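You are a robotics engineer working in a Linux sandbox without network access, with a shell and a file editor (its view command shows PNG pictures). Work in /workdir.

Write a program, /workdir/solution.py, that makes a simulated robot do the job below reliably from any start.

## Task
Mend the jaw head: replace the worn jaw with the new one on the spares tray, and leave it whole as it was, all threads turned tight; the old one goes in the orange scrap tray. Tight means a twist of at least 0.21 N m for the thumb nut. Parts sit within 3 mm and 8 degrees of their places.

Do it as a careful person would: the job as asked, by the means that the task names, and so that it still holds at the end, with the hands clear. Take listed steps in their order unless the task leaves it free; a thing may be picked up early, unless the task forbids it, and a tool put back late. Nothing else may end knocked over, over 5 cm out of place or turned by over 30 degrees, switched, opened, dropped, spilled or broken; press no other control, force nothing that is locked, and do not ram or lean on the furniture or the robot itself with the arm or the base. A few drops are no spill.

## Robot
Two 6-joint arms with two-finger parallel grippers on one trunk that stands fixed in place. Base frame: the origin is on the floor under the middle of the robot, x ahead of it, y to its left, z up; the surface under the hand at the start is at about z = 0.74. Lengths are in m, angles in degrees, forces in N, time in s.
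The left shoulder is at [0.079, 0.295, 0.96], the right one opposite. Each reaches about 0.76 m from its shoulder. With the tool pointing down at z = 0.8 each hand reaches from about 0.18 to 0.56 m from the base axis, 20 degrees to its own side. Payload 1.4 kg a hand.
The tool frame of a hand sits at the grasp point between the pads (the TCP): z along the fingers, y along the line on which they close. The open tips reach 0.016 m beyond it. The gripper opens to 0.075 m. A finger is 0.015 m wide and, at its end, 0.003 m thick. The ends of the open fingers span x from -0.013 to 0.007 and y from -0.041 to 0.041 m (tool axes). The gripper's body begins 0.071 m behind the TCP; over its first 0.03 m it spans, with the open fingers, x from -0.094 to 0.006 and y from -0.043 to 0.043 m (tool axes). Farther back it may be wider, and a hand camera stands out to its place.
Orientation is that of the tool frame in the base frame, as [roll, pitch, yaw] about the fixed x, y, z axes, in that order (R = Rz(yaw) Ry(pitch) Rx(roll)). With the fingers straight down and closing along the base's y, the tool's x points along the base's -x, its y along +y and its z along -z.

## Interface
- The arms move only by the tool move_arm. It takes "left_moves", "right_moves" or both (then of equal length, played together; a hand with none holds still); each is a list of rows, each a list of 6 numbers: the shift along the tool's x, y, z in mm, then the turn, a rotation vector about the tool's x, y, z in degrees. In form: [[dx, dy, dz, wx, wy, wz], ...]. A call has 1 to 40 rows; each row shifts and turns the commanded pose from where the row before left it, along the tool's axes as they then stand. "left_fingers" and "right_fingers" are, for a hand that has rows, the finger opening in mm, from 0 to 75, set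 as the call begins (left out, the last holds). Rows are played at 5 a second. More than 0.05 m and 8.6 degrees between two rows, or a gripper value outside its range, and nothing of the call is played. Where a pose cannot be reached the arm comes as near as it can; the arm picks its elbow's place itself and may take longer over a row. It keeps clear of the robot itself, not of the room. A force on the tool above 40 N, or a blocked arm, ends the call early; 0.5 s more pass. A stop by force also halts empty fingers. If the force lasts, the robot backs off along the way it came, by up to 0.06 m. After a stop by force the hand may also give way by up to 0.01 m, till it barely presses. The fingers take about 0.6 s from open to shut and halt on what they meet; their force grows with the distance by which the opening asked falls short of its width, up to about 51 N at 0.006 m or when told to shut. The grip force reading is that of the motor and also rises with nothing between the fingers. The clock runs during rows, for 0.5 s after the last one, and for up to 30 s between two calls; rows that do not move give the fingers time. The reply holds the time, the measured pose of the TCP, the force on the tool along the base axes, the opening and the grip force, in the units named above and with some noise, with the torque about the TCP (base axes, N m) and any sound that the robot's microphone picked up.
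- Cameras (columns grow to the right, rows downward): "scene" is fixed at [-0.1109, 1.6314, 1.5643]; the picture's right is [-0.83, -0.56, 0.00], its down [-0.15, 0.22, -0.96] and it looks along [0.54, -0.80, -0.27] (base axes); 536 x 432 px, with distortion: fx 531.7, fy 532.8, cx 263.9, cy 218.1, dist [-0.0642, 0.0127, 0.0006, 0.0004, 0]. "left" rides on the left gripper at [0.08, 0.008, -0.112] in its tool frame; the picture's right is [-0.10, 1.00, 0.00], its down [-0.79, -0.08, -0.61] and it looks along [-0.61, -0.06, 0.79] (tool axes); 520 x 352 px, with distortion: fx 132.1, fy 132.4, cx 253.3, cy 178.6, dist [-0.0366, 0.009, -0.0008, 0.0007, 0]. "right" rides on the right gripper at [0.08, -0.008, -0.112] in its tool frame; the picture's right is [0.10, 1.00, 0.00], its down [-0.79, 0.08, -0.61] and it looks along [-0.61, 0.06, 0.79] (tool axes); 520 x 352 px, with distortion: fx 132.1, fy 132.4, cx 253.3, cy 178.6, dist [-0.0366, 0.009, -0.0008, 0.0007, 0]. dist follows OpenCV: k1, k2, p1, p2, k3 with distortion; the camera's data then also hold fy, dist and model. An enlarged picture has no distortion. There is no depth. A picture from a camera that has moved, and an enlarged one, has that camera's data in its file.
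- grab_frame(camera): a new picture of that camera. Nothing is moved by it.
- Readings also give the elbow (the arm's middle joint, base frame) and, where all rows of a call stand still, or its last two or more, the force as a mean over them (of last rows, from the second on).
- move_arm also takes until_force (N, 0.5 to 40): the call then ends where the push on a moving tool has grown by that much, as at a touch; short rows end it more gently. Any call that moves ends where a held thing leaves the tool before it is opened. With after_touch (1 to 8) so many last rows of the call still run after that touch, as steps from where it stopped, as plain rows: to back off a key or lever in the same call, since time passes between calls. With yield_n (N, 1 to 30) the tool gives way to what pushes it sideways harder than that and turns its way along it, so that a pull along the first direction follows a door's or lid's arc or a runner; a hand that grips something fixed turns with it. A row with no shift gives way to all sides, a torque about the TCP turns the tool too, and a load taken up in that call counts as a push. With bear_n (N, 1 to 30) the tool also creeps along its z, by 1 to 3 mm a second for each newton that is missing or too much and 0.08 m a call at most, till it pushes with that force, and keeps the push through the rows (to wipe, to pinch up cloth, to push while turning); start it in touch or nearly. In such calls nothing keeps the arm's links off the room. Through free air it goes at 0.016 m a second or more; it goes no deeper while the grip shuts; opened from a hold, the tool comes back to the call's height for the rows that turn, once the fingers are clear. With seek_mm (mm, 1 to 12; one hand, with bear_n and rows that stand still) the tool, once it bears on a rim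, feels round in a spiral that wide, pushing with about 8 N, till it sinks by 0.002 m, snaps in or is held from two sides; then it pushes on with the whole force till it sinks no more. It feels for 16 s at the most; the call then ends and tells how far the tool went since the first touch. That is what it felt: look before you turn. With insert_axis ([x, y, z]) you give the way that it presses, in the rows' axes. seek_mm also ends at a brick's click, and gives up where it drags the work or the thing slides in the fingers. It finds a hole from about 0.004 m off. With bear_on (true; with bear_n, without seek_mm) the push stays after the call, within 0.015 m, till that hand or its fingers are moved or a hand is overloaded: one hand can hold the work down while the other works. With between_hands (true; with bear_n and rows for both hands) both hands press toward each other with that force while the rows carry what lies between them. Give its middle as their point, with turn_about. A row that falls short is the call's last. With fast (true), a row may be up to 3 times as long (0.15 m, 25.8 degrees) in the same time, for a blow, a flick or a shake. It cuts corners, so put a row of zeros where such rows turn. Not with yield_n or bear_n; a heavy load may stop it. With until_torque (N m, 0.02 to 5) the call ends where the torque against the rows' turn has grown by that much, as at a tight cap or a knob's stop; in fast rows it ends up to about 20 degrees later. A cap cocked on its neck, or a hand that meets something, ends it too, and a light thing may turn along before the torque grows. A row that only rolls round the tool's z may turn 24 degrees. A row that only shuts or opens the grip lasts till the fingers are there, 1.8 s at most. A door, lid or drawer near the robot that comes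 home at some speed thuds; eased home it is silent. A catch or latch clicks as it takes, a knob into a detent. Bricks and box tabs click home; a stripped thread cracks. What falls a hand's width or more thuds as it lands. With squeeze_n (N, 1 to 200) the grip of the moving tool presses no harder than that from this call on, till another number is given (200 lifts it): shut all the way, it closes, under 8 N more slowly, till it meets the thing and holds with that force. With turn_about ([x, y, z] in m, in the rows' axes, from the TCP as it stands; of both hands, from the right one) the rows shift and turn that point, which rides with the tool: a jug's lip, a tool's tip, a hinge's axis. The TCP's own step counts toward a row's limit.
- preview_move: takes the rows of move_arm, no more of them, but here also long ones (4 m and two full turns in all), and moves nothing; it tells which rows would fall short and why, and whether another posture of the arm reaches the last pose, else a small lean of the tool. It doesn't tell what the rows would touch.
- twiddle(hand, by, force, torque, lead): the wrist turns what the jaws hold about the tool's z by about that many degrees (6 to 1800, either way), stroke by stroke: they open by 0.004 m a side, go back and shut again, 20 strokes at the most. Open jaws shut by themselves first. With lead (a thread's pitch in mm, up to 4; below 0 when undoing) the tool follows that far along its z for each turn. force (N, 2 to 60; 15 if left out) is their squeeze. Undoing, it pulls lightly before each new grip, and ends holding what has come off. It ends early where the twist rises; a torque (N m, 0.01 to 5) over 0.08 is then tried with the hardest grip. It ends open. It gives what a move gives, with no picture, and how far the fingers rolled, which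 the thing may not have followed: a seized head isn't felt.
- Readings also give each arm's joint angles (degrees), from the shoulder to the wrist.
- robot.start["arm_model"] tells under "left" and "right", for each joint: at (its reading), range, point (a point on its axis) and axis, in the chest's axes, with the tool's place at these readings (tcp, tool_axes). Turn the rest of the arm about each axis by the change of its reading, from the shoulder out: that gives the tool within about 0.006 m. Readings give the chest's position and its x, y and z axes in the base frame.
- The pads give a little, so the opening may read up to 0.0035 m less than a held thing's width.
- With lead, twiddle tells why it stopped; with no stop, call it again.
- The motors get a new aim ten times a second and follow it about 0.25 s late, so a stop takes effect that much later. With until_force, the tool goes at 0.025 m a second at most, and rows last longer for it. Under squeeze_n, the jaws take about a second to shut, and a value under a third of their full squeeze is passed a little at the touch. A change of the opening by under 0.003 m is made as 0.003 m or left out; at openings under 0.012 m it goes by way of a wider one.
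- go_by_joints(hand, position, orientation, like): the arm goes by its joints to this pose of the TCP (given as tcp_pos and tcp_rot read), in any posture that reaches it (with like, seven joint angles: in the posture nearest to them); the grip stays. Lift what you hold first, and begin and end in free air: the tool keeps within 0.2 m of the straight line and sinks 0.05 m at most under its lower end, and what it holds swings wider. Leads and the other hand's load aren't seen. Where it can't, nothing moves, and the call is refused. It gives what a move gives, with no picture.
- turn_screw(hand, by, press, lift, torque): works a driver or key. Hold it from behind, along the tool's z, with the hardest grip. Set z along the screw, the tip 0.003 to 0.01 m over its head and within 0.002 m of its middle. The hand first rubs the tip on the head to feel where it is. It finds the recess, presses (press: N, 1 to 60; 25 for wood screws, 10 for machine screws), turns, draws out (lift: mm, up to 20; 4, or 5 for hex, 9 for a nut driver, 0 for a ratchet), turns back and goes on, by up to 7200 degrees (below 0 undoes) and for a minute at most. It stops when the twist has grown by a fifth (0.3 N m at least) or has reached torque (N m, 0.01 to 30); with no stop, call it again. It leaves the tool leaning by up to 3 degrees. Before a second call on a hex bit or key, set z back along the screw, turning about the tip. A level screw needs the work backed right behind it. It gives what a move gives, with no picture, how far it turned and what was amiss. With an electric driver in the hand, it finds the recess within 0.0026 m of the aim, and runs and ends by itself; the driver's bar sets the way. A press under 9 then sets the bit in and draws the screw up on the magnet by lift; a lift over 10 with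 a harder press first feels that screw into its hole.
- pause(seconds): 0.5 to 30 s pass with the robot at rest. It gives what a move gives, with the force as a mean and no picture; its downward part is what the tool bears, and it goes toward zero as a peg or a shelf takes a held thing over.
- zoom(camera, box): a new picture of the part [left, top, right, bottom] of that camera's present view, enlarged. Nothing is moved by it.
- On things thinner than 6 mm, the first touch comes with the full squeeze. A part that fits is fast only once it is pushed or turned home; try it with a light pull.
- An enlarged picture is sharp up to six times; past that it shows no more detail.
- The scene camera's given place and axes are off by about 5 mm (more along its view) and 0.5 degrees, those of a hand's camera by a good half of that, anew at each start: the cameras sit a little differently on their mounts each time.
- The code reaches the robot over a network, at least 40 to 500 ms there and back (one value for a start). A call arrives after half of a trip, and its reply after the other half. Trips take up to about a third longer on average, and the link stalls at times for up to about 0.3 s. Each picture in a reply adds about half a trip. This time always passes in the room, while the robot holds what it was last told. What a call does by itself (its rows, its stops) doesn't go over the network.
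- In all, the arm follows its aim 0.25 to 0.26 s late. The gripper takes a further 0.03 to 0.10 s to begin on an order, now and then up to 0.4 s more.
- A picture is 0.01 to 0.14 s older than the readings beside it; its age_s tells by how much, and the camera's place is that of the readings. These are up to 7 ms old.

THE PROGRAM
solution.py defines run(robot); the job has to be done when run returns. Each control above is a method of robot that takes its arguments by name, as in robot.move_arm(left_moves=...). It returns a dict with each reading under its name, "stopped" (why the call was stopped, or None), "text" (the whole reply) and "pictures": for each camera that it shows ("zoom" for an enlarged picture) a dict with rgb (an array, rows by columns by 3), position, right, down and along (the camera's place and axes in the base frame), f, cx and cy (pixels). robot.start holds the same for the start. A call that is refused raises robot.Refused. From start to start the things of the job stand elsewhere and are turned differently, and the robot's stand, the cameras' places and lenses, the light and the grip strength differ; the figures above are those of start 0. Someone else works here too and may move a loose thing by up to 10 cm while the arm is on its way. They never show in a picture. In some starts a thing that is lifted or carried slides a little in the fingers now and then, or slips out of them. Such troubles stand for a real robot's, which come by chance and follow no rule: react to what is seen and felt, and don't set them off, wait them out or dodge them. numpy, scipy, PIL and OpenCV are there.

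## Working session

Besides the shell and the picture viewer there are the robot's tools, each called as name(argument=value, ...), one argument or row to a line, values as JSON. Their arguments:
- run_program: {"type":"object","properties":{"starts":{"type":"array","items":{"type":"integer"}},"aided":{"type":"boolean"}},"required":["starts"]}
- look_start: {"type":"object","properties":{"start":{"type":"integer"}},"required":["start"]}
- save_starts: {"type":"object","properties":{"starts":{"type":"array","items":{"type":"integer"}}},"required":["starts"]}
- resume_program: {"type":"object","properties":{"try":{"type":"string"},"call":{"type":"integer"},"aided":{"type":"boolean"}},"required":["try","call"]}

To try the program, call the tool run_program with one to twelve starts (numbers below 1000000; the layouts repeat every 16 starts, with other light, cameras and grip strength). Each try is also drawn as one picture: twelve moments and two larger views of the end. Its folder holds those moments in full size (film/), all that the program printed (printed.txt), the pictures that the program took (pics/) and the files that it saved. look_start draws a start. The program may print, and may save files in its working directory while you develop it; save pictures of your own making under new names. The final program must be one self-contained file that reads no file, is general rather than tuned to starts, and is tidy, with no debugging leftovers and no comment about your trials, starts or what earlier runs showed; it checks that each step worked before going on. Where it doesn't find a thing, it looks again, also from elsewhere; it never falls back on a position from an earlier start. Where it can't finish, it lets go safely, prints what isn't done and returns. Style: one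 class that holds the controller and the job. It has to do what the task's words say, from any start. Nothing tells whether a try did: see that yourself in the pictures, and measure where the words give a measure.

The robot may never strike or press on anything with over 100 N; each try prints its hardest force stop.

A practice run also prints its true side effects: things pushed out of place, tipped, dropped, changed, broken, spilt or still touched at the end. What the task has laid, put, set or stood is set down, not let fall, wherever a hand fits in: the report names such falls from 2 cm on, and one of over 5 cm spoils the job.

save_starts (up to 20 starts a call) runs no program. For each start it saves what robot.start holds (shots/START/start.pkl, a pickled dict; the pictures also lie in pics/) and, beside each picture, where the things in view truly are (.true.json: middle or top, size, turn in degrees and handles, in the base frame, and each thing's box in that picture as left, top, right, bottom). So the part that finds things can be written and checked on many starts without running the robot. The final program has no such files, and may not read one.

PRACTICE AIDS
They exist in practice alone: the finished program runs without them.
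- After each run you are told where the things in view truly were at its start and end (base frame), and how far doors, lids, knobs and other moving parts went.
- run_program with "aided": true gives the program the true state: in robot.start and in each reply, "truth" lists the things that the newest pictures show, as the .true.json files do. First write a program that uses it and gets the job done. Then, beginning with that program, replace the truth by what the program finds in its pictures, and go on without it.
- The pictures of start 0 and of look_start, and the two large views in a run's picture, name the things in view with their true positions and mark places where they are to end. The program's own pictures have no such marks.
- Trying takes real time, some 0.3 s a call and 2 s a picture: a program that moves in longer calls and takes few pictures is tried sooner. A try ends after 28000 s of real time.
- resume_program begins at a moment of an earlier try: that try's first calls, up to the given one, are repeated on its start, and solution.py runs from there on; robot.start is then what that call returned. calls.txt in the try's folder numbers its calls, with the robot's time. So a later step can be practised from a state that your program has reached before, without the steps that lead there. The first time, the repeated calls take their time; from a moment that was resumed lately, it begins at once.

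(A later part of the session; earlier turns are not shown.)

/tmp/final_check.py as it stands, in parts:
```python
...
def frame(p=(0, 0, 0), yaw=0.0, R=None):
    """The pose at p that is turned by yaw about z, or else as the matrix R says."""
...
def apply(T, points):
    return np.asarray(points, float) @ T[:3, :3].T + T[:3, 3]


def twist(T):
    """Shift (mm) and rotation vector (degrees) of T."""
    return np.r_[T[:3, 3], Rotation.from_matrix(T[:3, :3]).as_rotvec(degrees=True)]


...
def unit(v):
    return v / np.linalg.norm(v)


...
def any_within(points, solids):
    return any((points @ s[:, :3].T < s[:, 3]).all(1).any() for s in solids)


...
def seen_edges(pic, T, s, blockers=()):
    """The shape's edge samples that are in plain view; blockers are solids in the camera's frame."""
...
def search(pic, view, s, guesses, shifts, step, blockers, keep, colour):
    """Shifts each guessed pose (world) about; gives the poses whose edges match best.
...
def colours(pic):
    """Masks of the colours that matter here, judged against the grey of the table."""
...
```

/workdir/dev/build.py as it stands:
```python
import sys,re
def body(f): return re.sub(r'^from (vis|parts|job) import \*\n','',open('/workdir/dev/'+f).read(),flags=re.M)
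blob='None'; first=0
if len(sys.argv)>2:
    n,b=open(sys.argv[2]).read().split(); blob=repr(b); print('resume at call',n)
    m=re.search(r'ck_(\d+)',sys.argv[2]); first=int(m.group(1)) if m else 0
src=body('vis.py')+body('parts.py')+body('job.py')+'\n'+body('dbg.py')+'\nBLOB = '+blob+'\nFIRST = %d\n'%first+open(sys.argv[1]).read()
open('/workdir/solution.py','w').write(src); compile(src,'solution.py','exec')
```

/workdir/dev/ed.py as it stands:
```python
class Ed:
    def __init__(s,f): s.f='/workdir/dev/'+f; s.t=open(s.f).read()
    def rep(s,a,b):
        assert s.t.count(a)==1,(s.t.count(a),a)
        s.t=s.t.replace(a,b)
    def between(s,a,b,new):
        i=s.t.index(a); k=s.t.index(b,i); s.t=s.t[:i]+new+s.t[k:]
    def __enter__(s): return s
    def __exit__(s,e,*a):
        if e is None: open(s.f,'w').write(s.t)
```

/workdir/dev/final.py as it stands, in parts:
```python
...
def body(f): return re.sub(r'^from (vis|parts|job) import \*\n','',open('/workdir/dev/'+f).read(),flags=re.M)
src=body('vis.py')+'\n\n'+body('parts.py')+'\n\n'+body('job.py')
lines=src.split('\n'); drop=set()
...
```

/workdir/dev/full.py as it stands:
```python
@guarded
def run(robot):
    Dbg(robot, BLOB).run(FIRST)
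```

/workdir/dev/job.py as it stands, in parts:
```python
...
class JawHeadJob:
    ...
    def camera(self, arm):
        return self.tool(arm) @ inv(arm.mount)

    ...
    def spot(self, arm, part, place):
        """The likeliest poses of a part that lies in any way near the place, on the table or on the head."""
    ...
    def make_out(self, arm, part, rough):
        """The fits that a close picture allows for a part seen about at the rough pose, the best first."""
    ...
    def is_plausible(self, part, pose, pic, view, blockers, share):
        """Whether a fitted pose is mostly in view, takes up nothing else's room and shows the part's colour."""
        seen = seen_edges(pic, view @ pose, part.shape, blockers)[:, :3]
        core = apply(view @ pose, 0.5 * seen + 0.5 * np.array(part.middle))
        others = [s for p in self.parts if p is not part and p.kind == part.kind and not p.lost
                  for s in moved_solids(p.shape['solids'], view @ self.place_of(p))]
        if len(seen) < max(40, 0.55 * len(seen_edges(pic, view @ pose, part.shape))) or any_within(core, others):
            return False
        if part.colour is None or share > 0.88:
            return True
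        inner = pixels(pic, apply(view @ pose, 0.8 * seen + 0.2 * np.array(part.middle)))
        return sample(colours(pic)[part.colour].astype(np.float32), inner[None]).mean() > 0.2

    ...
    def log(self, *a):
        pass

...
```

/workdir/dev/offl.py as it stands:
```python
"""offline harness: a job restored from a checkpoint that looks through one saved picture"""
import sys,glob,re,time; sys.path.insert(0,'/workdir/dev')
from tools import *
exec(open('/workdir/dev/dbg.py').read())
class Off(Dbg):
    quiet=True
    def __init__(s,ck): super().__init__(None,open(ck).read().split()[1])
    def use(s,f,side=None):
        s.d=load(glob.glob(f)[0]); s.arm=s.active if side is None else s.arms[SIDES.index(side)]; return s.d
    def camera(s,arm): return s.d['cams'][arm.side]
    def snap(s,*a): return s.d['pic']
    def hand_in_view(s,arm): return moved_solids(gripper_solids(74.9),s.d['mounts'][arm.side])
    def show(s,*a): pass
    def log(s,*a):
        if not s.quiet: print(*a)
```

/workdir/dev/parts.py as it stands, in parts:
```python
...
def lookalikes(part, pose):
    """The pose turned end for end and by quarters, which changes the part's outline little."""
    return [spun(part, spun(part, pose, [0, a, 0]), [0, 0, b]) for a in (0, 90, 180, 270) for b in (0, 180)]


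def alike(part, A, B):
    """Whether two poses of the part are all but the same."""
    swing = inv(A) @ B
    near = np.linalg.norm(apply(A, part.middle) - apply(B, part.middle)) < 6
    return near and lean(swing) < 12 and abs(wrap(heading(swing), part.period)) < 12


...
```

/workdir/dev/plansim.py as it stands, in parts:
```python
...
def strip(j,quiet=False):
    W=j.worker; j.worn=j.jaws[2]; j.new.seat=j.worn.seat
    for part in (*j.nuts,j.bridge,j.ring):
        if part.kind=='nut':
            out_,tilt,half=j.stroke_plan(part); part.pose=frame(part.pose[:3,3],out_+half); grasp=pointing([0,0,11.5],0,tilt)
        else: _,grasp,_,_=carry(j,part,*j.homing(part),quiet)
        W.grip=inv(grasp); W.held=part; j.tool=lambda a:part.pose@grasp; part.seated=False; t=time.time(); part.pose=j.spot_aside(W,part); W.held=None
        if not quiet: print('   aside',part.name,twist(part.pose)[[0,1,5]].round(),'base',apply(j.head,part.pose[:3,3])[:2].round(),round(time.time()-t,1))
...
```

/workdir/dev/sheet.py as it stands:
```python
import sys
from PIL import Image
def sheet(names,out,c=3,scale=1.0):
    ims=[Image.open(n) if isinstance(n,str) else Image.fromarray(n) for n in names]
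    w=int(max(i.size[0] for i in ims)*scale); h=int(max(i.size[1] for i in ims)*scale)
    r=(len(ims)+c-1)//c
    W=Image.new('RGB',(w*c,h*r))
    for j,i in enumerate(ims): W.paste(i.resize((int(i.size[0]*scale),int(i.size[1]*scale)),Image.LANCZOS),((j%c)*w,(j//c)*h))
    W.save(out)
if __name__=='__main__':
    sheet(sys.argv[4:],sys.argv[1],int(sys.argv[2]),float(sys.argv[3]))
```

View /tmp/s.png

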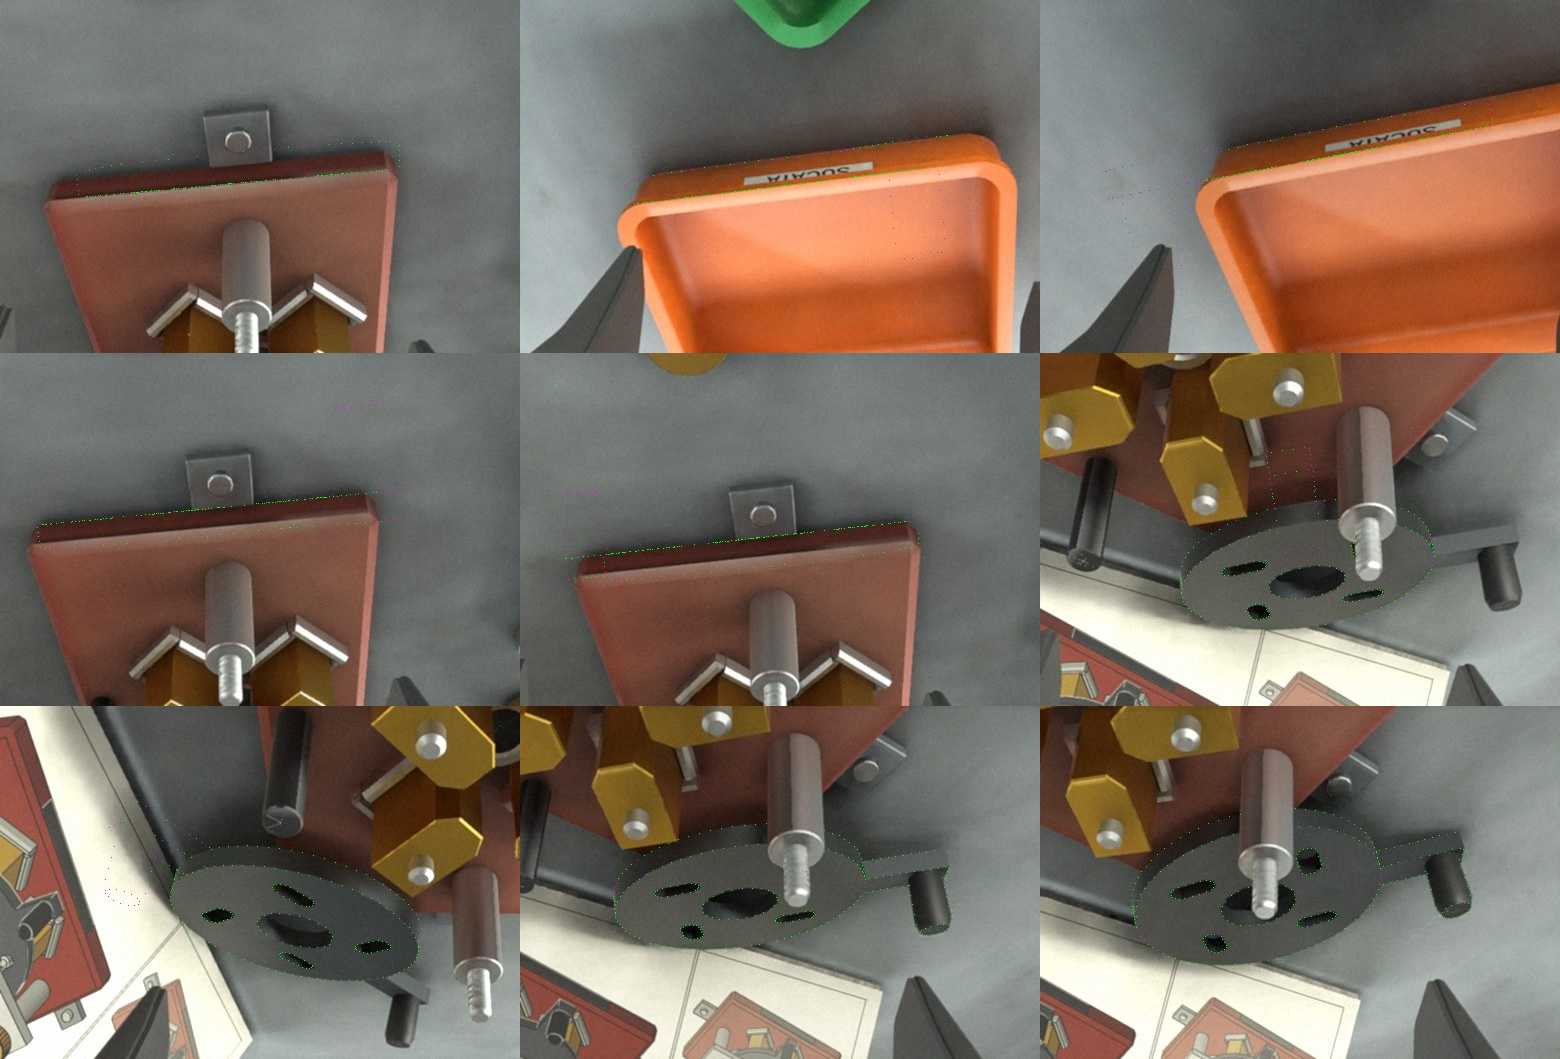

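```bash
cd /workdir && python3 - <<'EOF'
import sys; sys.path.insert(0,'dev')
from ed import Ed
with Ed('parts.py') as e:
    e.rep('''    """The pose turned end for end and by quarters, which changes the part's outline little."""
''','''    """The pose turned end for end and by quarters, which changes the part's outline little."""
    if part.kind == 'ring':
        return [pose @ frame(yaw=a) for a in (0, 90, 180, 270)]
''')
    e.rep('''def alike(part, A, B):
''','''def edge_on(part, T):
    """Whether the part, at T in a camera's frame, is a disc that shows only its rim, like any straight edge."""
    return part.kind == 'ring' and abs(unit(T[:3, 3]) @ T[:3, 2]) < 0.25


def alike(part, A, B):
''')
with Ed('job.py') as e:
    e.rep('''        if len(seen) < max(40, 0.55 * len(seen_edges(pic, view @ pose, part.shape))) or any_within(core, others):
            return False
''','''        in_view = len(seen) >= max(40, 0.55 * len(seen_edges(pic, view @ pose, part.shape)))
        if not in_view or edge_on(part, view @ pose) or any_within(core, others):
            return False
''')
EOF
cat > /tmp/t11.py <<'EOF'
import sys; sys.path.insert(0,'/workdir/dev')
from offl import *
R='runs/039_start2035/'; j=Off(R+'ck_11t1.txt'); r=j.ring; r.lost=True
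j.tool=lambda arm: j.camera(arm)@arm.mount
j.close_up=lambda *a: j.d['pic']
for f in 'd046 d084 d110 d142 d187 d209 d287 d380 d399'.split():
    d=j.use(R+f+'*.pkl'); print(f,'facing',round(abs(unit(d['T'][:3,3])@d['T'][:3,2]),2))
for f in 'd209 d287 d046 d084'.split():
    d=j.use(R+f+'*.pkl')
    j.arm=min(j.arms,key=lambda a:abs(apply(d['cams'][a.side]@d['T'],[0,0,0])[2]-30)+np.linalg.norm((d['cams'][a.side]@d['T'])[:2,3])/5)
    rough=j.camera(j.arm)@d['T']; t=time.time()
    print(f,j.arm.side,twist(rough),[(round(s,2),n,twist(T).round()) for T,s,n in j.make_out(j.arm,r,rough)],round(time.time()-t))
EOF
python3 /tmp/t11.py; grep -n "rough\|search_cam" runs/039_start2035/log.txt | head -50 | cut -c1-120
```

```text
d046 facing 0.03
d084 facing 0.03
d110 facing 0.03
d142 facing 0.03
d187 facing 0.03
d209 facing 0.42
d287 facing 0.41
d380 facing 0.41
d399 facing 0.53
d209 right [ 72.1   95.11  18.99 -11.73  13.55  38.38] [] 7
d287 right [ 72.31  95.35  16.85   1.54  22.07 127.62] [(0.9, 286, array([ 72.,  95.,  17., -18.,   1., -51.])), (0.8, 277, array([  72.,   95.,   17.,  -17.,  -15., -140.])), (0.81, 264, array([ 72.,  95.,  17., -12.,  14.,  39.])), (0.78, 289, array([ 72.,  95.,  17.,   2.,  22., 128.]))] 7
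d046 right [  -0.12 -116.25   33.58  -32.29  -55.62 -109.59] [] 7
d084 right [  43.71 -312.93   32.05  -19.1    54.15  -34.54] [] 5
35:1353.0 rough 0.75 [49.34 56.63  3.46  0.91  1.65 56.42]
36:1353.0 rough 0.69 [ -9.84  -5.8   53.03   1.55   0.18 -96.76]
37:1353.0 rough 0.68 [   1.53   63.66   -4.57   -1.68   -1.64 -109.89]
38:1353.0 rough 0.67 [36.36 41.36 50.44 -0.88  3.51 53.79]
39:1353.0 rough 0.67 [14.01 20.09 21.27  0.44  0.81 89.93]
40:1353.0 rough 0.65 [  24.21    5.48   71.69   -2.87   -0.32 -148.87]
41:1353.0 rough 0.64 [ 24.22  93.73  -5.21  -0.47   0.37 102.35]
42:1353.0 rough 0.6 [  0.35   6.64   7.53  -0.53  -1.74 -96.  ]
43:1353.0    pic d014_search_cam_ring
57:1417.6 rough 0.8 [ -1.98  27.63  19.56  -1.25  -0.24 -91.9 ]
58:1417.6 rough 0.77 [-1.94 27.49 19.78 -0.3   1.79 88.18]
59:1417.6 rough 0.7 [ -8.16   5.53  -0.4   -3.87  -0.73 -60.35]
60:1417.6 rough 0.66 [23.84 27.06 17.58  1.73  2.3  47.61]
61:1417.6 rough 0.66 [ 11.03 -11.81  71.94  -0.56   2.04 -85.87]
62:1417.6 rough 0.65 [74.48 95.57 19.52 -4.33 -0.38 24.31]
63:1417.6 rough 0.61 [47.69 38.57 54.96 -0.77  0.73 -3.36]
64:1417.6 rough 0.61 [50.29 -8.94 70.33 -0.68  0.23 36.45]
65:1417.6 rough 0.61 [  13.33    3.43   68.57    0.29   -2.87 -167.04]
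66:1417.6    pic d022_search_cam_ring
84:1491.5 rough 0.68 [-45.05  16.66  74.31  -1.44   0.29 101.44]
85:1491.5 rough 0.64 [-34.46  30.04  17.26   0.74   0.64  75.56]
86:1491.5 rough 0.63 [-35.18  30.22  59.44   1.56  -0.24 -53.17]
87:1491.5 rough 0.57 [-27.23 -24.11  51.27  -1.22  -0.67 -30.93]
88:1491.5 rough 0.56 [ -42.58   52.74   16.     -2.86   -2.54 -132.57]
89:1491.5    pic d032_search_cam_ring
101:1531.7 rough 0.71 [-12.54 -32.36  58.87  -0.33  -0.72  85.73]
102:1531.7 rough 0.66 [  -0.21  -54.53   18.83    2.59    0.12 -132.58]
103:1531.7 rough 0.66 [  35.2   -49.16   15.86   -0.74    1.31 -123.12]
104:1531.7 rough 0.63 [  0.51 -49.66  77.51  -1.13   0.48  70.83]
105:1531.7 rough 0.56 [ 36.91 -54.5   -0.41  -0.99   2.5  -32.55]
106:1531.7    pic d038_search_cam_ring
147:1611.3 rough 0.78 [10.16  3.69 49.98 -1.5  -0.59 83.18]
148:1611.3 rough 0.77 [  -6.45    6.91   20.22   -1.63   -0.25 -137.56]
149:1611.3 rough 0.74 [  -9.55   -9.3    72.18    1.44    1.42 -173.41]
150:1611.3 rough 0.72 [ -6.7   -3.22  54.56   1.    -1.09 -91.33]
151:1611.3 rough 0.69 [ 3.2  22.29 -2.21 -0.95  1.43 91.24]
152:1611.3 rough 0.64 [  42.92  -37.26    0.05   -0.45   -0.36 -123.9 ]
153:1611.3    pic d056_search_cam_ring
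167:1664.8 rough 0.77 [ 36.18 -30.65  76.29  -1.88  -2.57 -69.67]
168:1664.8 rough 0.76 [  7.01 -35.74  72.24  -0.69  -1.18  84.06]
169:1664.8 rough 0.75 [-1.02 23.2  -3.38 -2.29  1.23 90.67]
170:1664.8 rough 0.68 [58.73  0.29 51.26  0.45  1.49 99.57]
171:1664.8    pic d064_search_cam_ring
186:1722.0 rough 0.71 [ -45.99  -51.11   69.2    -2.3     1.59 -156.02]
187:1722.0 rough 0.67 [-40.49 -46.9   57.62   1.67   0.16  42.49]
188:1722.0 rough 0.62 [-24.84 -70.36  51.97   1.42  -0.13 -43.74]
189:1722.0 rough 0.61 [-28.13 -68.23  15.98  -1.08   1.21 -60.24]
190:1722.0 rough 0.58 [-50.44 -31.21  74.21  -0.14   1.05  60.81]
191:1722.0    pic d072_search_cam_ring
207:1766.3 rough 0.62 [  96.57 -333.79   -2.1     0.8    -1.26 -174.89]
```

```bash
cd /workdir && cat > /tmp/t12.py <<'EOF'
import sys; sys.path.insert(0,'/workdir/dev')
from offl import *
R='runs/039_start2035/'; j=Off(R+'ck_11t1.txt'); r=j.ring; r.lost=True
j.tool=lambda arm: j.camera(arm)@arm.mount
for f,place in (('d014',[0,0,0]),('d022',[0,0,0]),('d072',[0,-116,0])):
  for col in (None,'grey'):
    d=j.use(R+f+'*.pkl','right'); c=colours(d['pic']); c['grey']=~(c['reddish']|c['brass']|c['green']|c['brown']); r.colour=col
    out=[]; j.log=lambda *a: out.append((a[1],a[2][[0,1,2,5]].round().astype(int).tolist()))
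    t=time.time(); j.spot(j.arm,r,np.array(place,float)); print(f,col,out[:5],round(time.time()-t))
EOF
python3 /tmp/t12.py; R=runs/039_start2035; python3 dev/sheet.py /tmp/s.png 3 1 $R/d014*.jpg $R/d022*.jpg $R/d056*.jpg
```

```text
d014 None [(0.75, [49, 57, 3, 56]), (0.69, [-10, -6, 53, -97]), (0.68, [2, 64, -5, -110]), (0.67, [36, 41, 50, 54]), (0.67, [14, 20, 21, 90])] 16
d014 grey [(0.77, [50, 59, 1, 57]), (0.72, [35, 36, 47, -67]), (0.71, [97, 90, -2, -15]), (0.69, [-10, -6, 53, -97]), (0.67, [14, 20, 21, 90])] 16
d022 None [(0.8, [-2, 28, 20, -92]), (0.77, [-2, 27, 20, 88]), (0.7, [-8, 6, 0, -60]), (0.66, [24, 27, 18, 48]), (0.66, [11, -12, 72, -86])] 17
d022 grey [(0.82, [-2, 28, 19, -92]), (0.76, [-2, 28, 20, 88]), (0.68, [75, 100, -3, 91]), (0.65, [74, 96, 19, 24]), (0.63, [74, 100, 18, -132])] 17
d072 None [(0.93, [22, 25, 20, 42]), (0.7, [-10, -22, 23, 30]), (0.64, [17, -3, -2, -156]), (0.6, [38, -33, -2, 38]), (0.66, [-47, -21, 77, -78])] 10
d072 grey [(0.93, [22, 25, 20, 42]), (0.74, [14, 27, -4, 42]), (0.64, [10, -7, 0, 37]), (0.6, [38, -33, -2, 38]), (0.66, [-47, -21, 77, -84])] 9
```

View /tmp/s.png

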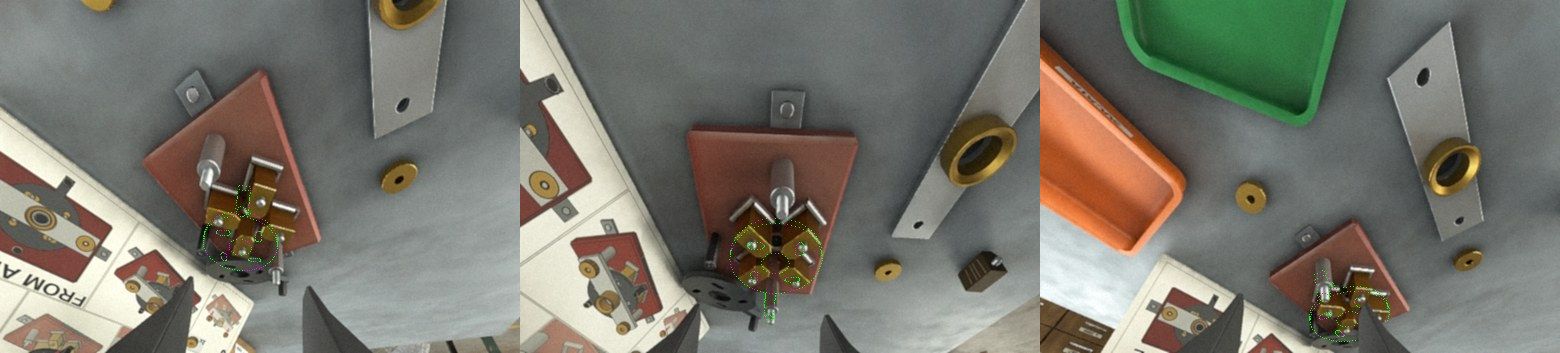

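```bash
cd /workdir; for f in job vis parts; do cp dev/$f.py dev/${f}_040.py; done; python3 dev/final.py /tmp/final_check.py && python3 dev/build.py dev/full.py; df -h /workdir | tail -1
```

```text
2026 lines; over 130: 0 over 120: 0 max 120
/dev/vda        252G   15G   67G  19% /
```

run_program(
  starts=[2036,2037,2038,2039,2040,2041,2042,2043,2044,2045,2046,2047],
  aided=true,
)

```text
start 2036: the program ran to its end; ended at 2116 s after 852 calls; force stops 0; side effects: none; picture: runs/040_start2036/film.png
truly, at the start (base frame, m): jaw middle [0.504, 0.251, 0.781], turned 135.0 degrees; jaw middle [0.477, -0.076, 0.765], turned -21.0 degrees; cam ring middle [0.508, 0.23, 0.812], turned -90.0 degrees; funnel bridge middle [0.525, 0.23, 0.82], turned -90.0 degrees; thumb nut middle [0.525, 0.3, 0.82], turned -90.0 degrees; thumb nut middle [0.525, 0.16, 0.82], turned -90.0 degrees; orange scrap tray top [0.64, -0.07, 0.744], turned -90.0 degrees; spares tray middle [0.481, -0.077, 0.748], turned -111.0 degrees; scrap tray middle [0.64, -0.07, 0.755], turned -90.0 degrees
truly, at the end (base frame, m): jaw middle [0.546, 0.209, 0.781], turned -45.0 degrees; jaw middle [0.504, 0.251, 0.781], turned 135.0 degrees; jaw middle [0.504, 0.209, 0.781], turned -136.0 degrees; cam ring middle [0.508, 0.23, 0.812], turned -90.0 degrees; funnel bridge middle [0.526, 0.23, 0.82], turned -90.0 degrees; thumb nut middle [0.525, 0.3, 0.82], turned 112.0 degrees; thumb nut middle [0.525, 0.16, 0.82], turned -38.0 degrees; worn jaw middle [0.641, -0.074, 0.765], turned -157.0 degrees; orange scrap tray top [0.64, -0.07, 0.744], turned -90.0 degrees; spares tray middle [0.481, -0.077, 0.748], turned -111.0 degrees
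The right thumb nut is tight at 0.34 N m.
Trying to screw the left thumb nut on: the left thumb nut slipped out of the fingers.
The left thumb nut is tight at 0.39 N m.
The right thumb nut is tight at 0.37 N m.
The jaw head is mended.

start 2037: the program ran to its end; ended at 2120 s after 945 calls; force stops 0; side effects: none; picture: runs/040_start2037/film.png
truly, at the start (base frame, m): jaw middle [0.504, 0.151, 0.781], turned 135.0 degrees; jaw middle [0.483, -0.087, 0.765], turned 15.0 degrees; cam ring middle [0.508, 0.13, 0.812], turned -90.0 degrees; funnel bridge middle [0.525, 0.13, 0.82], turned -90.0 degrees; thumb nut middle [0.525, 0.2, 0.82], turned -90.0 degrees; thumb nut middle [0.525, 0.06, 0.82], turned -90.0 degrees; worn jaw middle [0.504, 0.109, 0.781], turned -135.0 degrees; orange scrap tray top [0.64, -0.17, 0.744], turned -90.0 degrees; spares tray middle [0.487, -0.086, 0.748], turned -75.0 degrees
truly, at the end (base frame, m): jaw middle [0.546, 0.109, 0.781], turned -45.0 degrees; jaw middle [0.504, 0.151, 0.781], turned 135.0 degrees; jaw middle [0.504, 0.109, 0.781], turned -136.0 degrees; cam ring middle [0.508, 0.13, 0.812], turned -90.0 degrees; funnel bridge middle [0.526, 0.131, 0.82], turned -90.0 degrees; thumb nut middle [0.525, 0.2, 0.82], turned -41.0 degrees; thumb nut middle [0.525, 0.06, 0.82], turned 0.0 degrees; worn jaw middle [0.637, -0.172, 0.765], turned -167.0 degrees; orange scrap tray top [0.64, -0.17, 0.744], turned -90.0 degrees; spares tray middle [0.487, -0.086, 0.748], turned -75.0 degrees
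The right thumb nut is tight at 0.36 N m.
The left thumb nut is tight at 0.36 N m.
The right thumb nut is tight at 0.34 N m.
The jaw head is mended.

start 2038: the program ran to its end; ended at 1848 s after 760 calls; force stops 0; side effects: none; picture: runs/040_start2038/film.png
truly, at the start (base frame, m): jaw middle [0.504, 0.151, 0.781], turned 135.0 degrees; jaw middle [0.394, -0.192, 0.765], turned 19.0 degrees; cam ring middle [0.508, 0.13, 0.812], turned -90.0 degrees; funnel bridge middle [0.525, 0.13, 0.82], turned -90.0 degrees; thumb nut middle [0.525, 0.2, 0.82], turned -90.0 degrees; thumb nut middle [0.525, 0.06, 0.82], turned -90.0 degrees; worn jaw middle [0.504, 0.109, 0.781], turned -135.0 degrees; orange scrap tray top [0.64, -0.17, 0.744], turned -90.0 degrees; spares tray middle [0.397, -0.191, 0.748], turned -71.0 degrees
truly, at the end (base frame, m): jaw middle [0.546, 0.109, 0.781], turned -45.0 degrees; jaw middle [0.504, 0.151, 0.781], turned 135.0 degrees; jaw middle [0.504, 0.109, 0.781], turned -136.0 degrees; cam ring middle [0.508, 0.13, 0.812], turned -90.0 degrees; funnel bridge middle [0.525, 0.129, 0.82], turned -90.0 degrees; thumb nut middle [0.525, 0.2, 0.82], turned 9.0 degrees; thumb nut middle [0.525, 0.06, 0.82], turned -28.0 degrees; worn jaw middle [0.641, -0.169, 0.765], turned -168.0 degrees; orange scrap tray top [0.64, -0.17, 0.744], turned -90.0 degrees; spares tray middle [0.397, -0.191, 0.748], turned -71.0 degrees
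The right thumb nut is tight at 0.34 N m.
The left thumb nut is tight at 0.38 N m.
The right thumb nut is tight at 0.37 N m.
The jaw head is mended.

start 2039: the program ran to its end; ended at 1839 s after 778 calls; force stops 0; side effects: none; picture: runs/040_start2039/film.png
truly, at the start (base frame, m): jaw middle [0.504, 0.201, 0.781], turned 135.0 degrees; jaw middle [0.462, -0.107, 0.765], turned 16.0 degrees; cam ring middle [0.508, 0.18, 0.812], turned -90.0 degrees; funnel bridge middle [0.525, 0.18, 0.82], turned -90.0 degrees; thumb nut middle [0.525, 0.25, 0.82], turned -90.0 degrees; thumb nut middle [0.525, 0.11, 0.82], turned -90.0 degrees; worn jaw middle [0.504, 0.159, 0.781], turned -135.0 degrees; orange scrap tray top [0.64, -0.12, 0.744], turned -90.0 degrees; spares tray middle [0.465, -0.106, 0.748], turned -74.0 degrees; scrap tray middle [0.64, -0.12, 0.755], turned -90.0 degrees
truly, at the end (base frame, m): jaw middle [0.546, 0.159, 0.781], turned -45.0 degrees; jaw middle [0.504, 0.201, 0.781], turned 135.0 degrees; jaw middle [0.504, 0.159, 0.781], turned -136.0 degrees; cam ring middle [0.508, 0.18, 0.812], turned -90.0 degrees; funnel bridge middle [0.526, 0.18, 0.82], turned -90.0 degrees; thumb nut middle [0.525, 0.25, 0.82], turned -2.0 degrees; thumb nut middle [0.525, 0.11, 0.82], turned 80.0 degrees; worn jaw middle [0.643, -0.119, 0.765], turned -161.0 degrees; orange scrap tray top [0.64, -0.12, 0.744], turned -90.0 degrees; spares tray middle [0.465, -0.106, 0.748], turned -74.0 degrees
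The right thumb nut is tight at 0.37 N m.
The left thumb nut is tight at 0.35 N m.
The right thumb nut is tight at 0.36 N m.
The jaw head is mended.

start 2040: the program ran to its end; ended at 2343 s after 871 calls; force stops 0; side effects: none; picture: runs/040_start2040/film.png
truly, at the start (base frame, m): jaw middle [0.504, 0.151, 0.781], turned 135.0 degrees; jaw middle [0.493, -0.149, 0.765], turned -10.0 degrees; cam ring middle [0.508, 0.13, 0.812], turned -90.0 degrees; funnel bridge middle [0.525, 0.13, 0.82], turned -90.0 degrees; thumb nut middle [0.525, 0.2, 0.82], turned -90.0 degrees; thumb nut middle [0.525, 0.06, 0.82], turned -90.0 degrees; orange scrap tray top [0.64, -0.17, 0.744], turned -90.0 degrees; spares tray middle [0.497, -0.149, 0.748], turned -100.0 degrees
truly, at the end (base frame, m): jaw middle [0.546, 0.109, 0.781], turned -45.0 degrees; jaw middle [0.504, 0.151, 0.781], turned 135.0 degrees; jaw middle [0.504, 0.109, 0.781], turned -136.0 degrees; cam ring middle [0.508, 0.13, 0.812], turned -90.0 degrees; funnel bridge middle [0.526, 0.13, 0.82], turned -90.0 degrees; thumb nut middle [0.525, 0.2, 0.82], turned 96.0 degrees; thumb nut middle [0.525, 0.06, 0.82], turned -10.0 degrees; worn jaw middle [0.634, -0.168, 0.765], turned -167.0 degrees; orange scrap tray top [0.64, -0.17, 0.744], turned -90.0 degrees; spares tray middle [0.497, -0.149, 0.748], turned -100.0 degrees
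Trying to take the funnel bridge off: the funnel bridge slipped out of the fingers.
The right thumb nut is tight at 0.29 N m.
The left thumb nut is tight at 0.39 N m.
The right thumb nut is tight at 0.40 N m.
The jaw head is mended.

start 2041: the program ran to its end; ended at 1914 s after 786 calls; force stops 0; side effects: none; picture: runs/040_start2041/film.png
truly, at the start (base frame, m): jaw middle [0.504, 0.151, 0.781], turned 135.0 degrees; jaw middle [0.452, -0.198, 0.765], turned -30.0 degrees; cam ring middle [0.508, 0.13, 0.812], turned -90.0 degrees; funnel bridge middle [0.525, 0.13, 0.82], turned -90.0 degrees; thumb nut middle [0.525, 0.2, 0.82], turned -90.0 degrees; thumb nut middle [0.525, 0.06, 0.82], turned -90.0 degrees; orange scrap tray top [0.64, -0.17, 0.744], turned -90.0 degrees; spares tray middle [0.455, -0.2, 0.748], turned -120.0 degrees
truly, at the end (base frame, m): jaw middle [0.546, 0.109, 0.781], turned -45.0 degrees; jaw middle [0.504, 0.151, 0.781], turned 135.0 degrees; jaw middle [0.504, 0.108, 0.781], turned -136.0 degrees; cam ring middle [0.508, 0.129, 0.812], turned -90.0 degrees; funnel bridge middle [0.526, 0.129, 0.82], turned -90.0 degrees; thumb nut middle [0.525, 0.2, 0.82], turned 15.0 degrees; thumb nut middle [0.525, 0.06, 0.82], turned 72.0 degrees; worn jaw middle [0.63, -0.17, 0.765], turned -167.0 degrees; orange scrap tray top [0.64, -0.17, 0.744], turned -90.0 degrees; spares tray middle [0.455, -0.2, 0.748], turned -120.0 degrees
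The right thumb nut is tight at 0.44 N m.
The left thumb nut is tight at 0.36 N m.
The right thumb nut is tight at 0.40 N m.
The jaw head is mended.

start 2042: the program ran to its end; ended at 2065 s after 883 calls; force stops 0; side effects: none; picture: runs/040_start2042/film.png
truly, at the start (base frame, m): jaw middle [0.504, 0.151, 0.781], turned 135.0 degrees; jaw middle [0.444, -0.112, 0.765], turned -5.0 degrees; cam ring middle [0.508, 0.13, 0.812], turned -90.0 degrees; funnel bridge middle [0.525, 0.13, 0.82], turned -90.0 degrees; thumb nut middle [0.525, 0.2, 0.82], turned -90.0 degrees; thumb nut middle [0.525, 0.06, 0.82], turned -90.0 degrees; worn jaw middle [0.504, 0.109, 0.781], turned -135.0 degrees; orange scrap tray top [0.64, -0.17, 0.744], turned -90.0 degrees; spares tray middle [0.448, -0.112, 0.748], turned -95.0 degrees
truly, at the end (base frame, m): jaw middle [0.546, 0.109, 0.781], turned -45.0 degrees; jaw middle [0.504, 0.151, 0.781], turned 135.0 degrees; jaw middle [0.504, 0.108, 0.781], turned -136.0 degrees; cam ring middle [0.508, 0.129, 0.812], turned -90.0 degrees; funnel bridge middle [0.526, 0.13, 0.82], turned -90.0 degrees; thumb nut middle [0.525, 0.2, 0.82], turned -121.0 degrees; thumb nut middle [0.525, 0.06, 0.82], turned -2.0 degrees; worn jaw middle [0.643, -0.169, 0.765], turned -168.0 degrees; orange scrap tray top [0.64, -0.17, 0.744], turned -90.0 degrees; spares tray middle [0.448, -0.112, 0.748], turned -95.0 degrees
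The right thumb nut is tight at 0.40 N m.
Trying to screw the left thumb nut on: the left thumb nut is not where it was.
The left thumb nut is tight at 0.34 N m.
The right thumb nut is tight at 0.43 N m.
The jaw head is mended.

start 2043: the program ran to its end; ended at 2148 s after 817 calls; force stops 0; side effects: none; picture: runs/040_start2043/film.png
truly, at the start (base frame, m): jaw middle [0.504, 0.201, 0.781], turned 135.0 degrees; jaw middle [0.491, -0.104, 0.765], turned 1.0 degrees; cam ring middle [0.508, 0.18, 0.812], turned -90.0 degrees; funnel bridge middle [0.525, 0.18, 0.82], turned -90.0 degrees; thumb nut middle [0.525, 0.25, 0.82], turned -90.0 degrees; orange scrap tray top [0.64, -0.12, 0.744], turned -90.0 degrees; spares tray middle [0.495, -0.104, 0.748], turned -89.0 degrees; scrap tray middle [0.64, -0.12, 0.755], turned -90.0 degrees
truly, at the end (base frame, m): jaw middle [0.546, 0.159, 0.781], turned -45.0 degrees; jaw middle [0.504, 0.202, 0.781], turned 135.0 degrees; jaw middle [0.504, 0.159, 0.781], turned -136.0 degrees; cam ring middle [0.509, 0.18, 0.812], turned -90.0 degrees; funnel bridge middle [0.526, 0.18, 0.82], turned -90.0 degrees; thumb nut middle [0.525, 0.25, 0.82], turned -44.0 degrees; thumb nut middle [0.525, 0.11, 0.82], turned 78.0 degrees; worn jaw middle [0.639, -0.119, 0.765], turned -162.0 degrees; orange scrap tray top [0.64, -0.12, 0.744], turned -90.0 degrees; spares tray middle [0.495, -0.104, 0.748], turned -89.0 degrees
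The right thumb nut is tight at 0.36 N m.
The left thumb nut is tight at 0.38 N m.
The right thumb nut is tight at 0.37 N m.
The jaw head is mended.

start 2044: the program ran to its end; ended at 2042 s after 743 calls; force stops 0; side effects: none; picture: runs/040_start2044/film.png
truly, at the start (base frame, m): jaw middle [0.504, 0.151, 0.781], turned 135.0 degrees; jaw middle [0.413, -0.185, 0.765], turned 10.0 degrees; cam ring middle [0.508, 0.13, 0.812], turned -90.0 degrees; funnel bridge middle [0.525, 0.13, 0.82], turned -90.0 degrees; thumb nut middle [0.525, 0.2, 0.82], turned -90.0 degrees; thumb nut middle [0.525, 0.06, 0.82], turned -90.0 degrees; worn jaw middle [0.504, 0.109, 0.781], turned -135.0 degrees; orange scrap tray top [0.64, -0.17, 0.744], turned -90.0 degrees; spares tray middle [0.417, -0.184, 0.748], turned -80.0 degrees
truly, at the end (base frame, m): jaw middle [0.546, 0.109, 0.781], turned -45.0 degrees; jaw middle [0.504, 0.151, 0.781], turned 134.0 degrees; jaw middle [0.504, 0.109, 0.781], turned -136.0 degrees; cam ring middle [0.508, 0.13, 0.812], turned -90.0 degrees; funnel bridge middle [0.526, 0.129, 0.82], turned -90.0 degrees; thumb nut middle [0.525, 0.2, 0.82], turned 13.0 degrees; thumb nut middle [0.525, 0.06, 0.82], turned 73.0 degrees; worn jaw middle [0.638, -0.167, 0.765], turned -165.0 degrees; orange scrap tray top [0.64, -0.17, 0.744], turned -90.0 degrees; spares tray middle [0.417, -0.184, 0.748], turned -80.0 degrees
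Trying to put the funnel bridge back: the funnel bridge slipped out of the fingers.
The right thumb nut is tight at 0.42 N m.
The left thumb nut is tight at 0.39 N m.
The right thumb nut is tight at 0.38 N m.
The jaw head is mended.

start 2045: the program ran to its end; ended at 1843 s after 733 calls; force stops 0; side effects: none; picture: runs/040_start2045/film.png
truly, at the start (base frame, m): jaw middle [0.504, 0.151, 0.781], turned 135.0 degrees; jaw middle [0.448, -0.175, 0.765], turned -2.0 degrees; cam ring middle [0.508, 0.13, 0.812], turned -90.0 degrees; funnel bridge middle [0.525, 0.13, 0.82], turned -90.0 degrees; thumb nut middle [0.525, 0.2, 0.82], turned -90.0 degrees; thumb nut middle [0.525, 0.06, 0.82], turned -90.0 degrees; worn jaw middle [0.504, 0.109, 0.781], turned -135.0 degrees; orange scrap tray top [0.64, -0.17, 0.744], turned -90.0 degrees; spares tray middle [0.452, -0.175, 0.748], turned -92.0 degrees
truly, at the end (base frame, m): jaw middle [0.546, 0.109, 0.781], turned -45.0 degrees; jaw middle [0.504, 0.151, 0.781], turned 135.0 degrees; jaw middle [0.504, 0.108, 0.781], turned -135.0 degrees; cam ring middle [0.508, 0.13, 0.812], turned -90.0 degrees; funnel bridge middle [0.525, 0.129, 0.82], turned -90.0 degrees; thumb nut middle [0.525, 0.2, 0.82], turned 10.0 degrees; thumb nut middle [0.525, 0.06, 0.82], turned 72.0 degrees; worn jaw middle [0.639, -0.171, 0.765], turned -167.0 degrees; orange scrap tray top [0.64, -0.17, 0.744], turned -90.0 degrees; spares tray middle [0.452, -0.175, 0.748], turned -92.0 degrees
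The right thumb nut is tight at 0.35 N m.
The left thumb nut is tight at 0.37 N m.
The right thumb nut is tight at 0.42 N m.
The jaw head is mended.

start 2046: the program ran to its end; ended at 1859 s after 776 calls; force stops 0; side effects: none; picture: runs/040_start2046/film.png
truly, at the start (base frame, m): jaw middle [0.504, 0.151, 0.781], turned 135.0 degrees; jaw middle [0.463, -0.069, 0.765], turned -5.0 degrees; cam ring middle [0.508, 0.13, 0.812], turned -90.0 degrees; funnel bridge middle [0.525, 0.13, 0.82], turned -90.0 degrees; thumb nut middle [0.525, 0.2, 0.82], turned -90.0 degrees; thumb nut middle [0.525, 0.06, 0.82], turned -90.0 degrees; worn jaw middle [0.504, 0.109, 0.781], turned -135.0 degrees; orange scrap tray top [0.64, -0.17, 0.744], turned -90.0 degrees; spares tray middle [0.466, -0.069, 0.748], turned -95.0 degrees
truly, at the end (base frame, m): jaw middle [0.546, 0.108, 0.781], turned -45.0 degrees; jaw middle [0.504, 0.151, 0.781], turned 135.0 degrees; jaw middle [0.504, 0.109, 0.781], turned -136.0 degrees; cam ring middle [0.509, 0.129, 0.812], turned -90.0 degrees; funnel bridge middle [0.526, 0.129, 0.82], turned -90.0 degrees; thumb nut middle [0.525, 0.2, 0.82], turned -54.0 degrees; thumb nut middle [0.525, 0.06, 0.82], turned -1.0 degrees; worn jaw middle [0.647, -0.172, 0.765], turned -168.0 degrees; orange scrap tray top [0.64, -0.17, 0.744], turned -90.0 degrees; spares tray middle [0.466, -0.069, 0.748], turned -95.0 degrees
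The right thumb nut is tight at 0.49 N m.
The left thumb nut is tight at 0.39 N m.
The right thumb nut is tight at 0.39 N m.
The jaw head is mended.

start 2047: the program ran to its end; ended at 2170 s after 873 calls; force stops 0; side effects: none; picture: runs/040_start2047/film.png
truly, at the start (base frame, m): jaw middle [0.504, 0.151, 0.781], turned 135.0 degrees; jaw middle [0.435, -0.189, 0.765], turned 38.0 degrees; cam ring middle [0.508, 0.13, 0.812], turned -90.0 degrees; funnel bridge middle [0.525, 0.13, 0.82], turned -90.0 degrees; thumb nut middle [0.525, 0.2, 0.82], turned -90.0 degrees; thumb nut middle [0.525, 0.06, 0.82], turned -90.0 degrees; worn jaw middle [0.504, 0.109, 0.781], turned -135.0 degrees; orange scrap tray top [0.64, -0.17, 0.744], turned -90.0 degrees; spares tray middle [0.438, -0.187, 0.748], turned -52.0 degrees
truly, at the end (base frame, m): jaw middle [0.546, 0.109, 0.781], turned -45.0 degrees; jaw middle [0.504, 0.151, 0.781], turned 135.0 degrees; jaw middle [0.504, 0.109, 0.781], turned -136.0 degrees; cam ring middle [0.508, 0.13, 0.812], turned -90.0 degrees; funnel bridge middle [0.526, 0.13, 0.82], turned -90.0 degrees; thumb nut middle [0.525, 0.2, 0.82], turned 21.0 degrees; thumb nut middle [0.525, 0.06, 0.82], turned 66.0 degrees; worn jaw middle [0.639, -0.17, 0.765], turned -167.0 degrees; orange scrap tray top [0.64, -0.17, 0.744], turned -90.0 degrees; spares tray middle [0.438, -0.187, 0.748], turned -52.0 degrees
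Trying to take the left thumb nut off: the left thumb nut slipped out of the fingers.
Trying to put the funnel bridge back: the funnel bridge slipped out of the fingers.
The right thumb nut is tight at 0.38 N m.
The left thumb nut is tight at 0.36 N m.
The right thumb nut is tight at 0.36 N m.
The jaw head is mended.
```

```bash
cd /workdir; python3 - <<'EOF'
import re,glob,numpy as np
np.set_printoptions(precision=2,suppress=True)
S={}
for f in sorted(glob.glob('runs/040_*/log.txt')):
    step=0
    for l in open(f):
        m=re.search(r'STEP (\d+)',l)
        if m: step=int(m.group(1))
        m=re.search(r'sits (cam ring|funnel bridge) \[(.*)\]',l)
        if m and (step>=11 or step==10 and m.group(1)=='cam ring'): S.setdefault(m.group(1),[]).append([float(x) for x in m.group(2).split()])
        m=re.search(r'measure (cam ring|funnel bridge) ([\d.]+) (\d+)',l)
        if m and step>=11: S.setdefault(m.group(1)+' share',[]).append([float(m.group(2)),int(m.group(3))])
        if 'way out' in l and '[0. 0. 0.]' not in l: print(f,l.strip())
for k,v in S.items():
    v=np.array(v); print(k,len(v),'min',v.min(0),'max',v.max(0))
EOF
grep -h "tighten" runs/040_start2040/log.txt | cut -c1-260; grep -c "crash" runs/040_*/log.txt | grep -v ":0"; grep -h "BAD GRIP" runs/040_*/log.txt | cut -c1-200 | head
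```

```text
runs/040_start2046/log.txt 951.9 way out [12. -6.  0.]
cam ring 52 min [-0.07 -0.31 -0.58 -0.43 -0.8  -0.1 ] max [0.58 0.32 0.35 0.23 0.06 0.34]
cam ring share 26 min [  0.89 167.  ] max [  0.97 179.  ]
funnel bridge share 26 min [  0.94 199.  ] max [  0.99 220.  ]
funnel bridge 26 min [ 0.03 -0.62 -0.46 -0.39 -0.99 -0.06] max [0.58 0.54 0.84 0.35 0.36 0.27]
1816.9 tighten right thumb nut height 73.4 idle [ 0.04 -0.01  0.02  0.01 -0.01] twists [0.04 0.02 0.03 0.03 0.04 0.01 0.09 0.04 0.07 0.01 0.02 0.04 0.01 0.03 0.01 0.06 0.04 0.02 0.02 0.02 0.02 0.   0.01 0.02 0.07 0.07 0.17 0.25 0.32]
2209.9 tighten left thumb nut height 73.58 idle [ 0.02  0.02 -0.01  0.04  0.03] twists [ 0.    0.05  0.04  0.06 -0.03  0.04  0.    0.08  0.02  0.02  0.02  0.03 -0.01  0.    0.01  0.01  0.    0.03  0.05  0.03  0.03 -0.01 -0.04  0.02  0.02 -0.03  0.03 -0.04  0.0
2254.1 tighten left thumb nut height 73.1 idle [-0.03  0.03  0.04  0.02  0.01] twists [0.15 0.21 0.28 0.35 0.44]
2323.4 tighten right thumb nut height 73.09 idle [0.01 0.02 0.02 0.02 0.02] twists [0.11 0.22 0.24 0.32 0.34 0.25 0.19 0.08 0.11 0.25 0.35 0.44]
```

```bash
cd /workdir && python3 dev/final.py && cp solution.py dev/solution_041.py; grep -n "self.log\|self.show\|self.state\|truth\|open(\|pickle\|traced\|noted" solution.py; grep -n "print(" solution.py; grep -c "^class " solution.py; tail -32 solution.py
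```

```text
2026 lines; over 130: 0 over 120: 0 max 120
1713:            print(f'Checking the head: {self.lose(part, "is out of its seat")}.')
1886:        print(f'The {nut.name} is tight at {twisted:.2f} N m.')
2008:                print(f'Trying to {name}: {trouble}.')
2019:                print('Not done: ' + '; '.join(name for name, _ in steps[k:-1] or steps[k:]) + '.')
2021:        print('The jaw head is mended.')
1
                *[(f'screw the {nut.name} on', partial(self.screw_on, nut)) for nut in self.nuts],
                (f'check that the {self.nuts[0].name} is still tight', partial(self.screw_on, self.nuts[0])),
                ('see that the worn jaw is in the scrap tray', self.scrap_worn),
                ('draw the hands clear', lambda: self.park(self.active))]

    def carry_out(self, name, step, tries=8):
        """Tries a step several times, each time from a clear hand; tells whether it worked."""
        for attempt in range(tries):
            try:
                if attempt:
                    self.regroup()
                step()
                return True
            except Exception as trouble:
                print(f'Trying to {name}: {trouble}.')
        return False

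    def run(self):
        """Does the steps in their order; at one that cannot be done it lets go and tells what is left."""
        steps = self.steps()
        for k, (name, step) in enumerate(steps):
            if not self.carry_out(name, step):
                self.carry_out('clear the hand', self.regroup, 2)
                self.carry_out('let go', self.unhand, 1)
                self.carry_out(*steps[-1], 1)
                print('Not done: ' + '; '.join(name for name, _ in steps[k:-1] or steps[k:]) + '.')
                return
        print('The jaw head is mended.')


def run(robot):
    JawHeadJob(robot).run()
```

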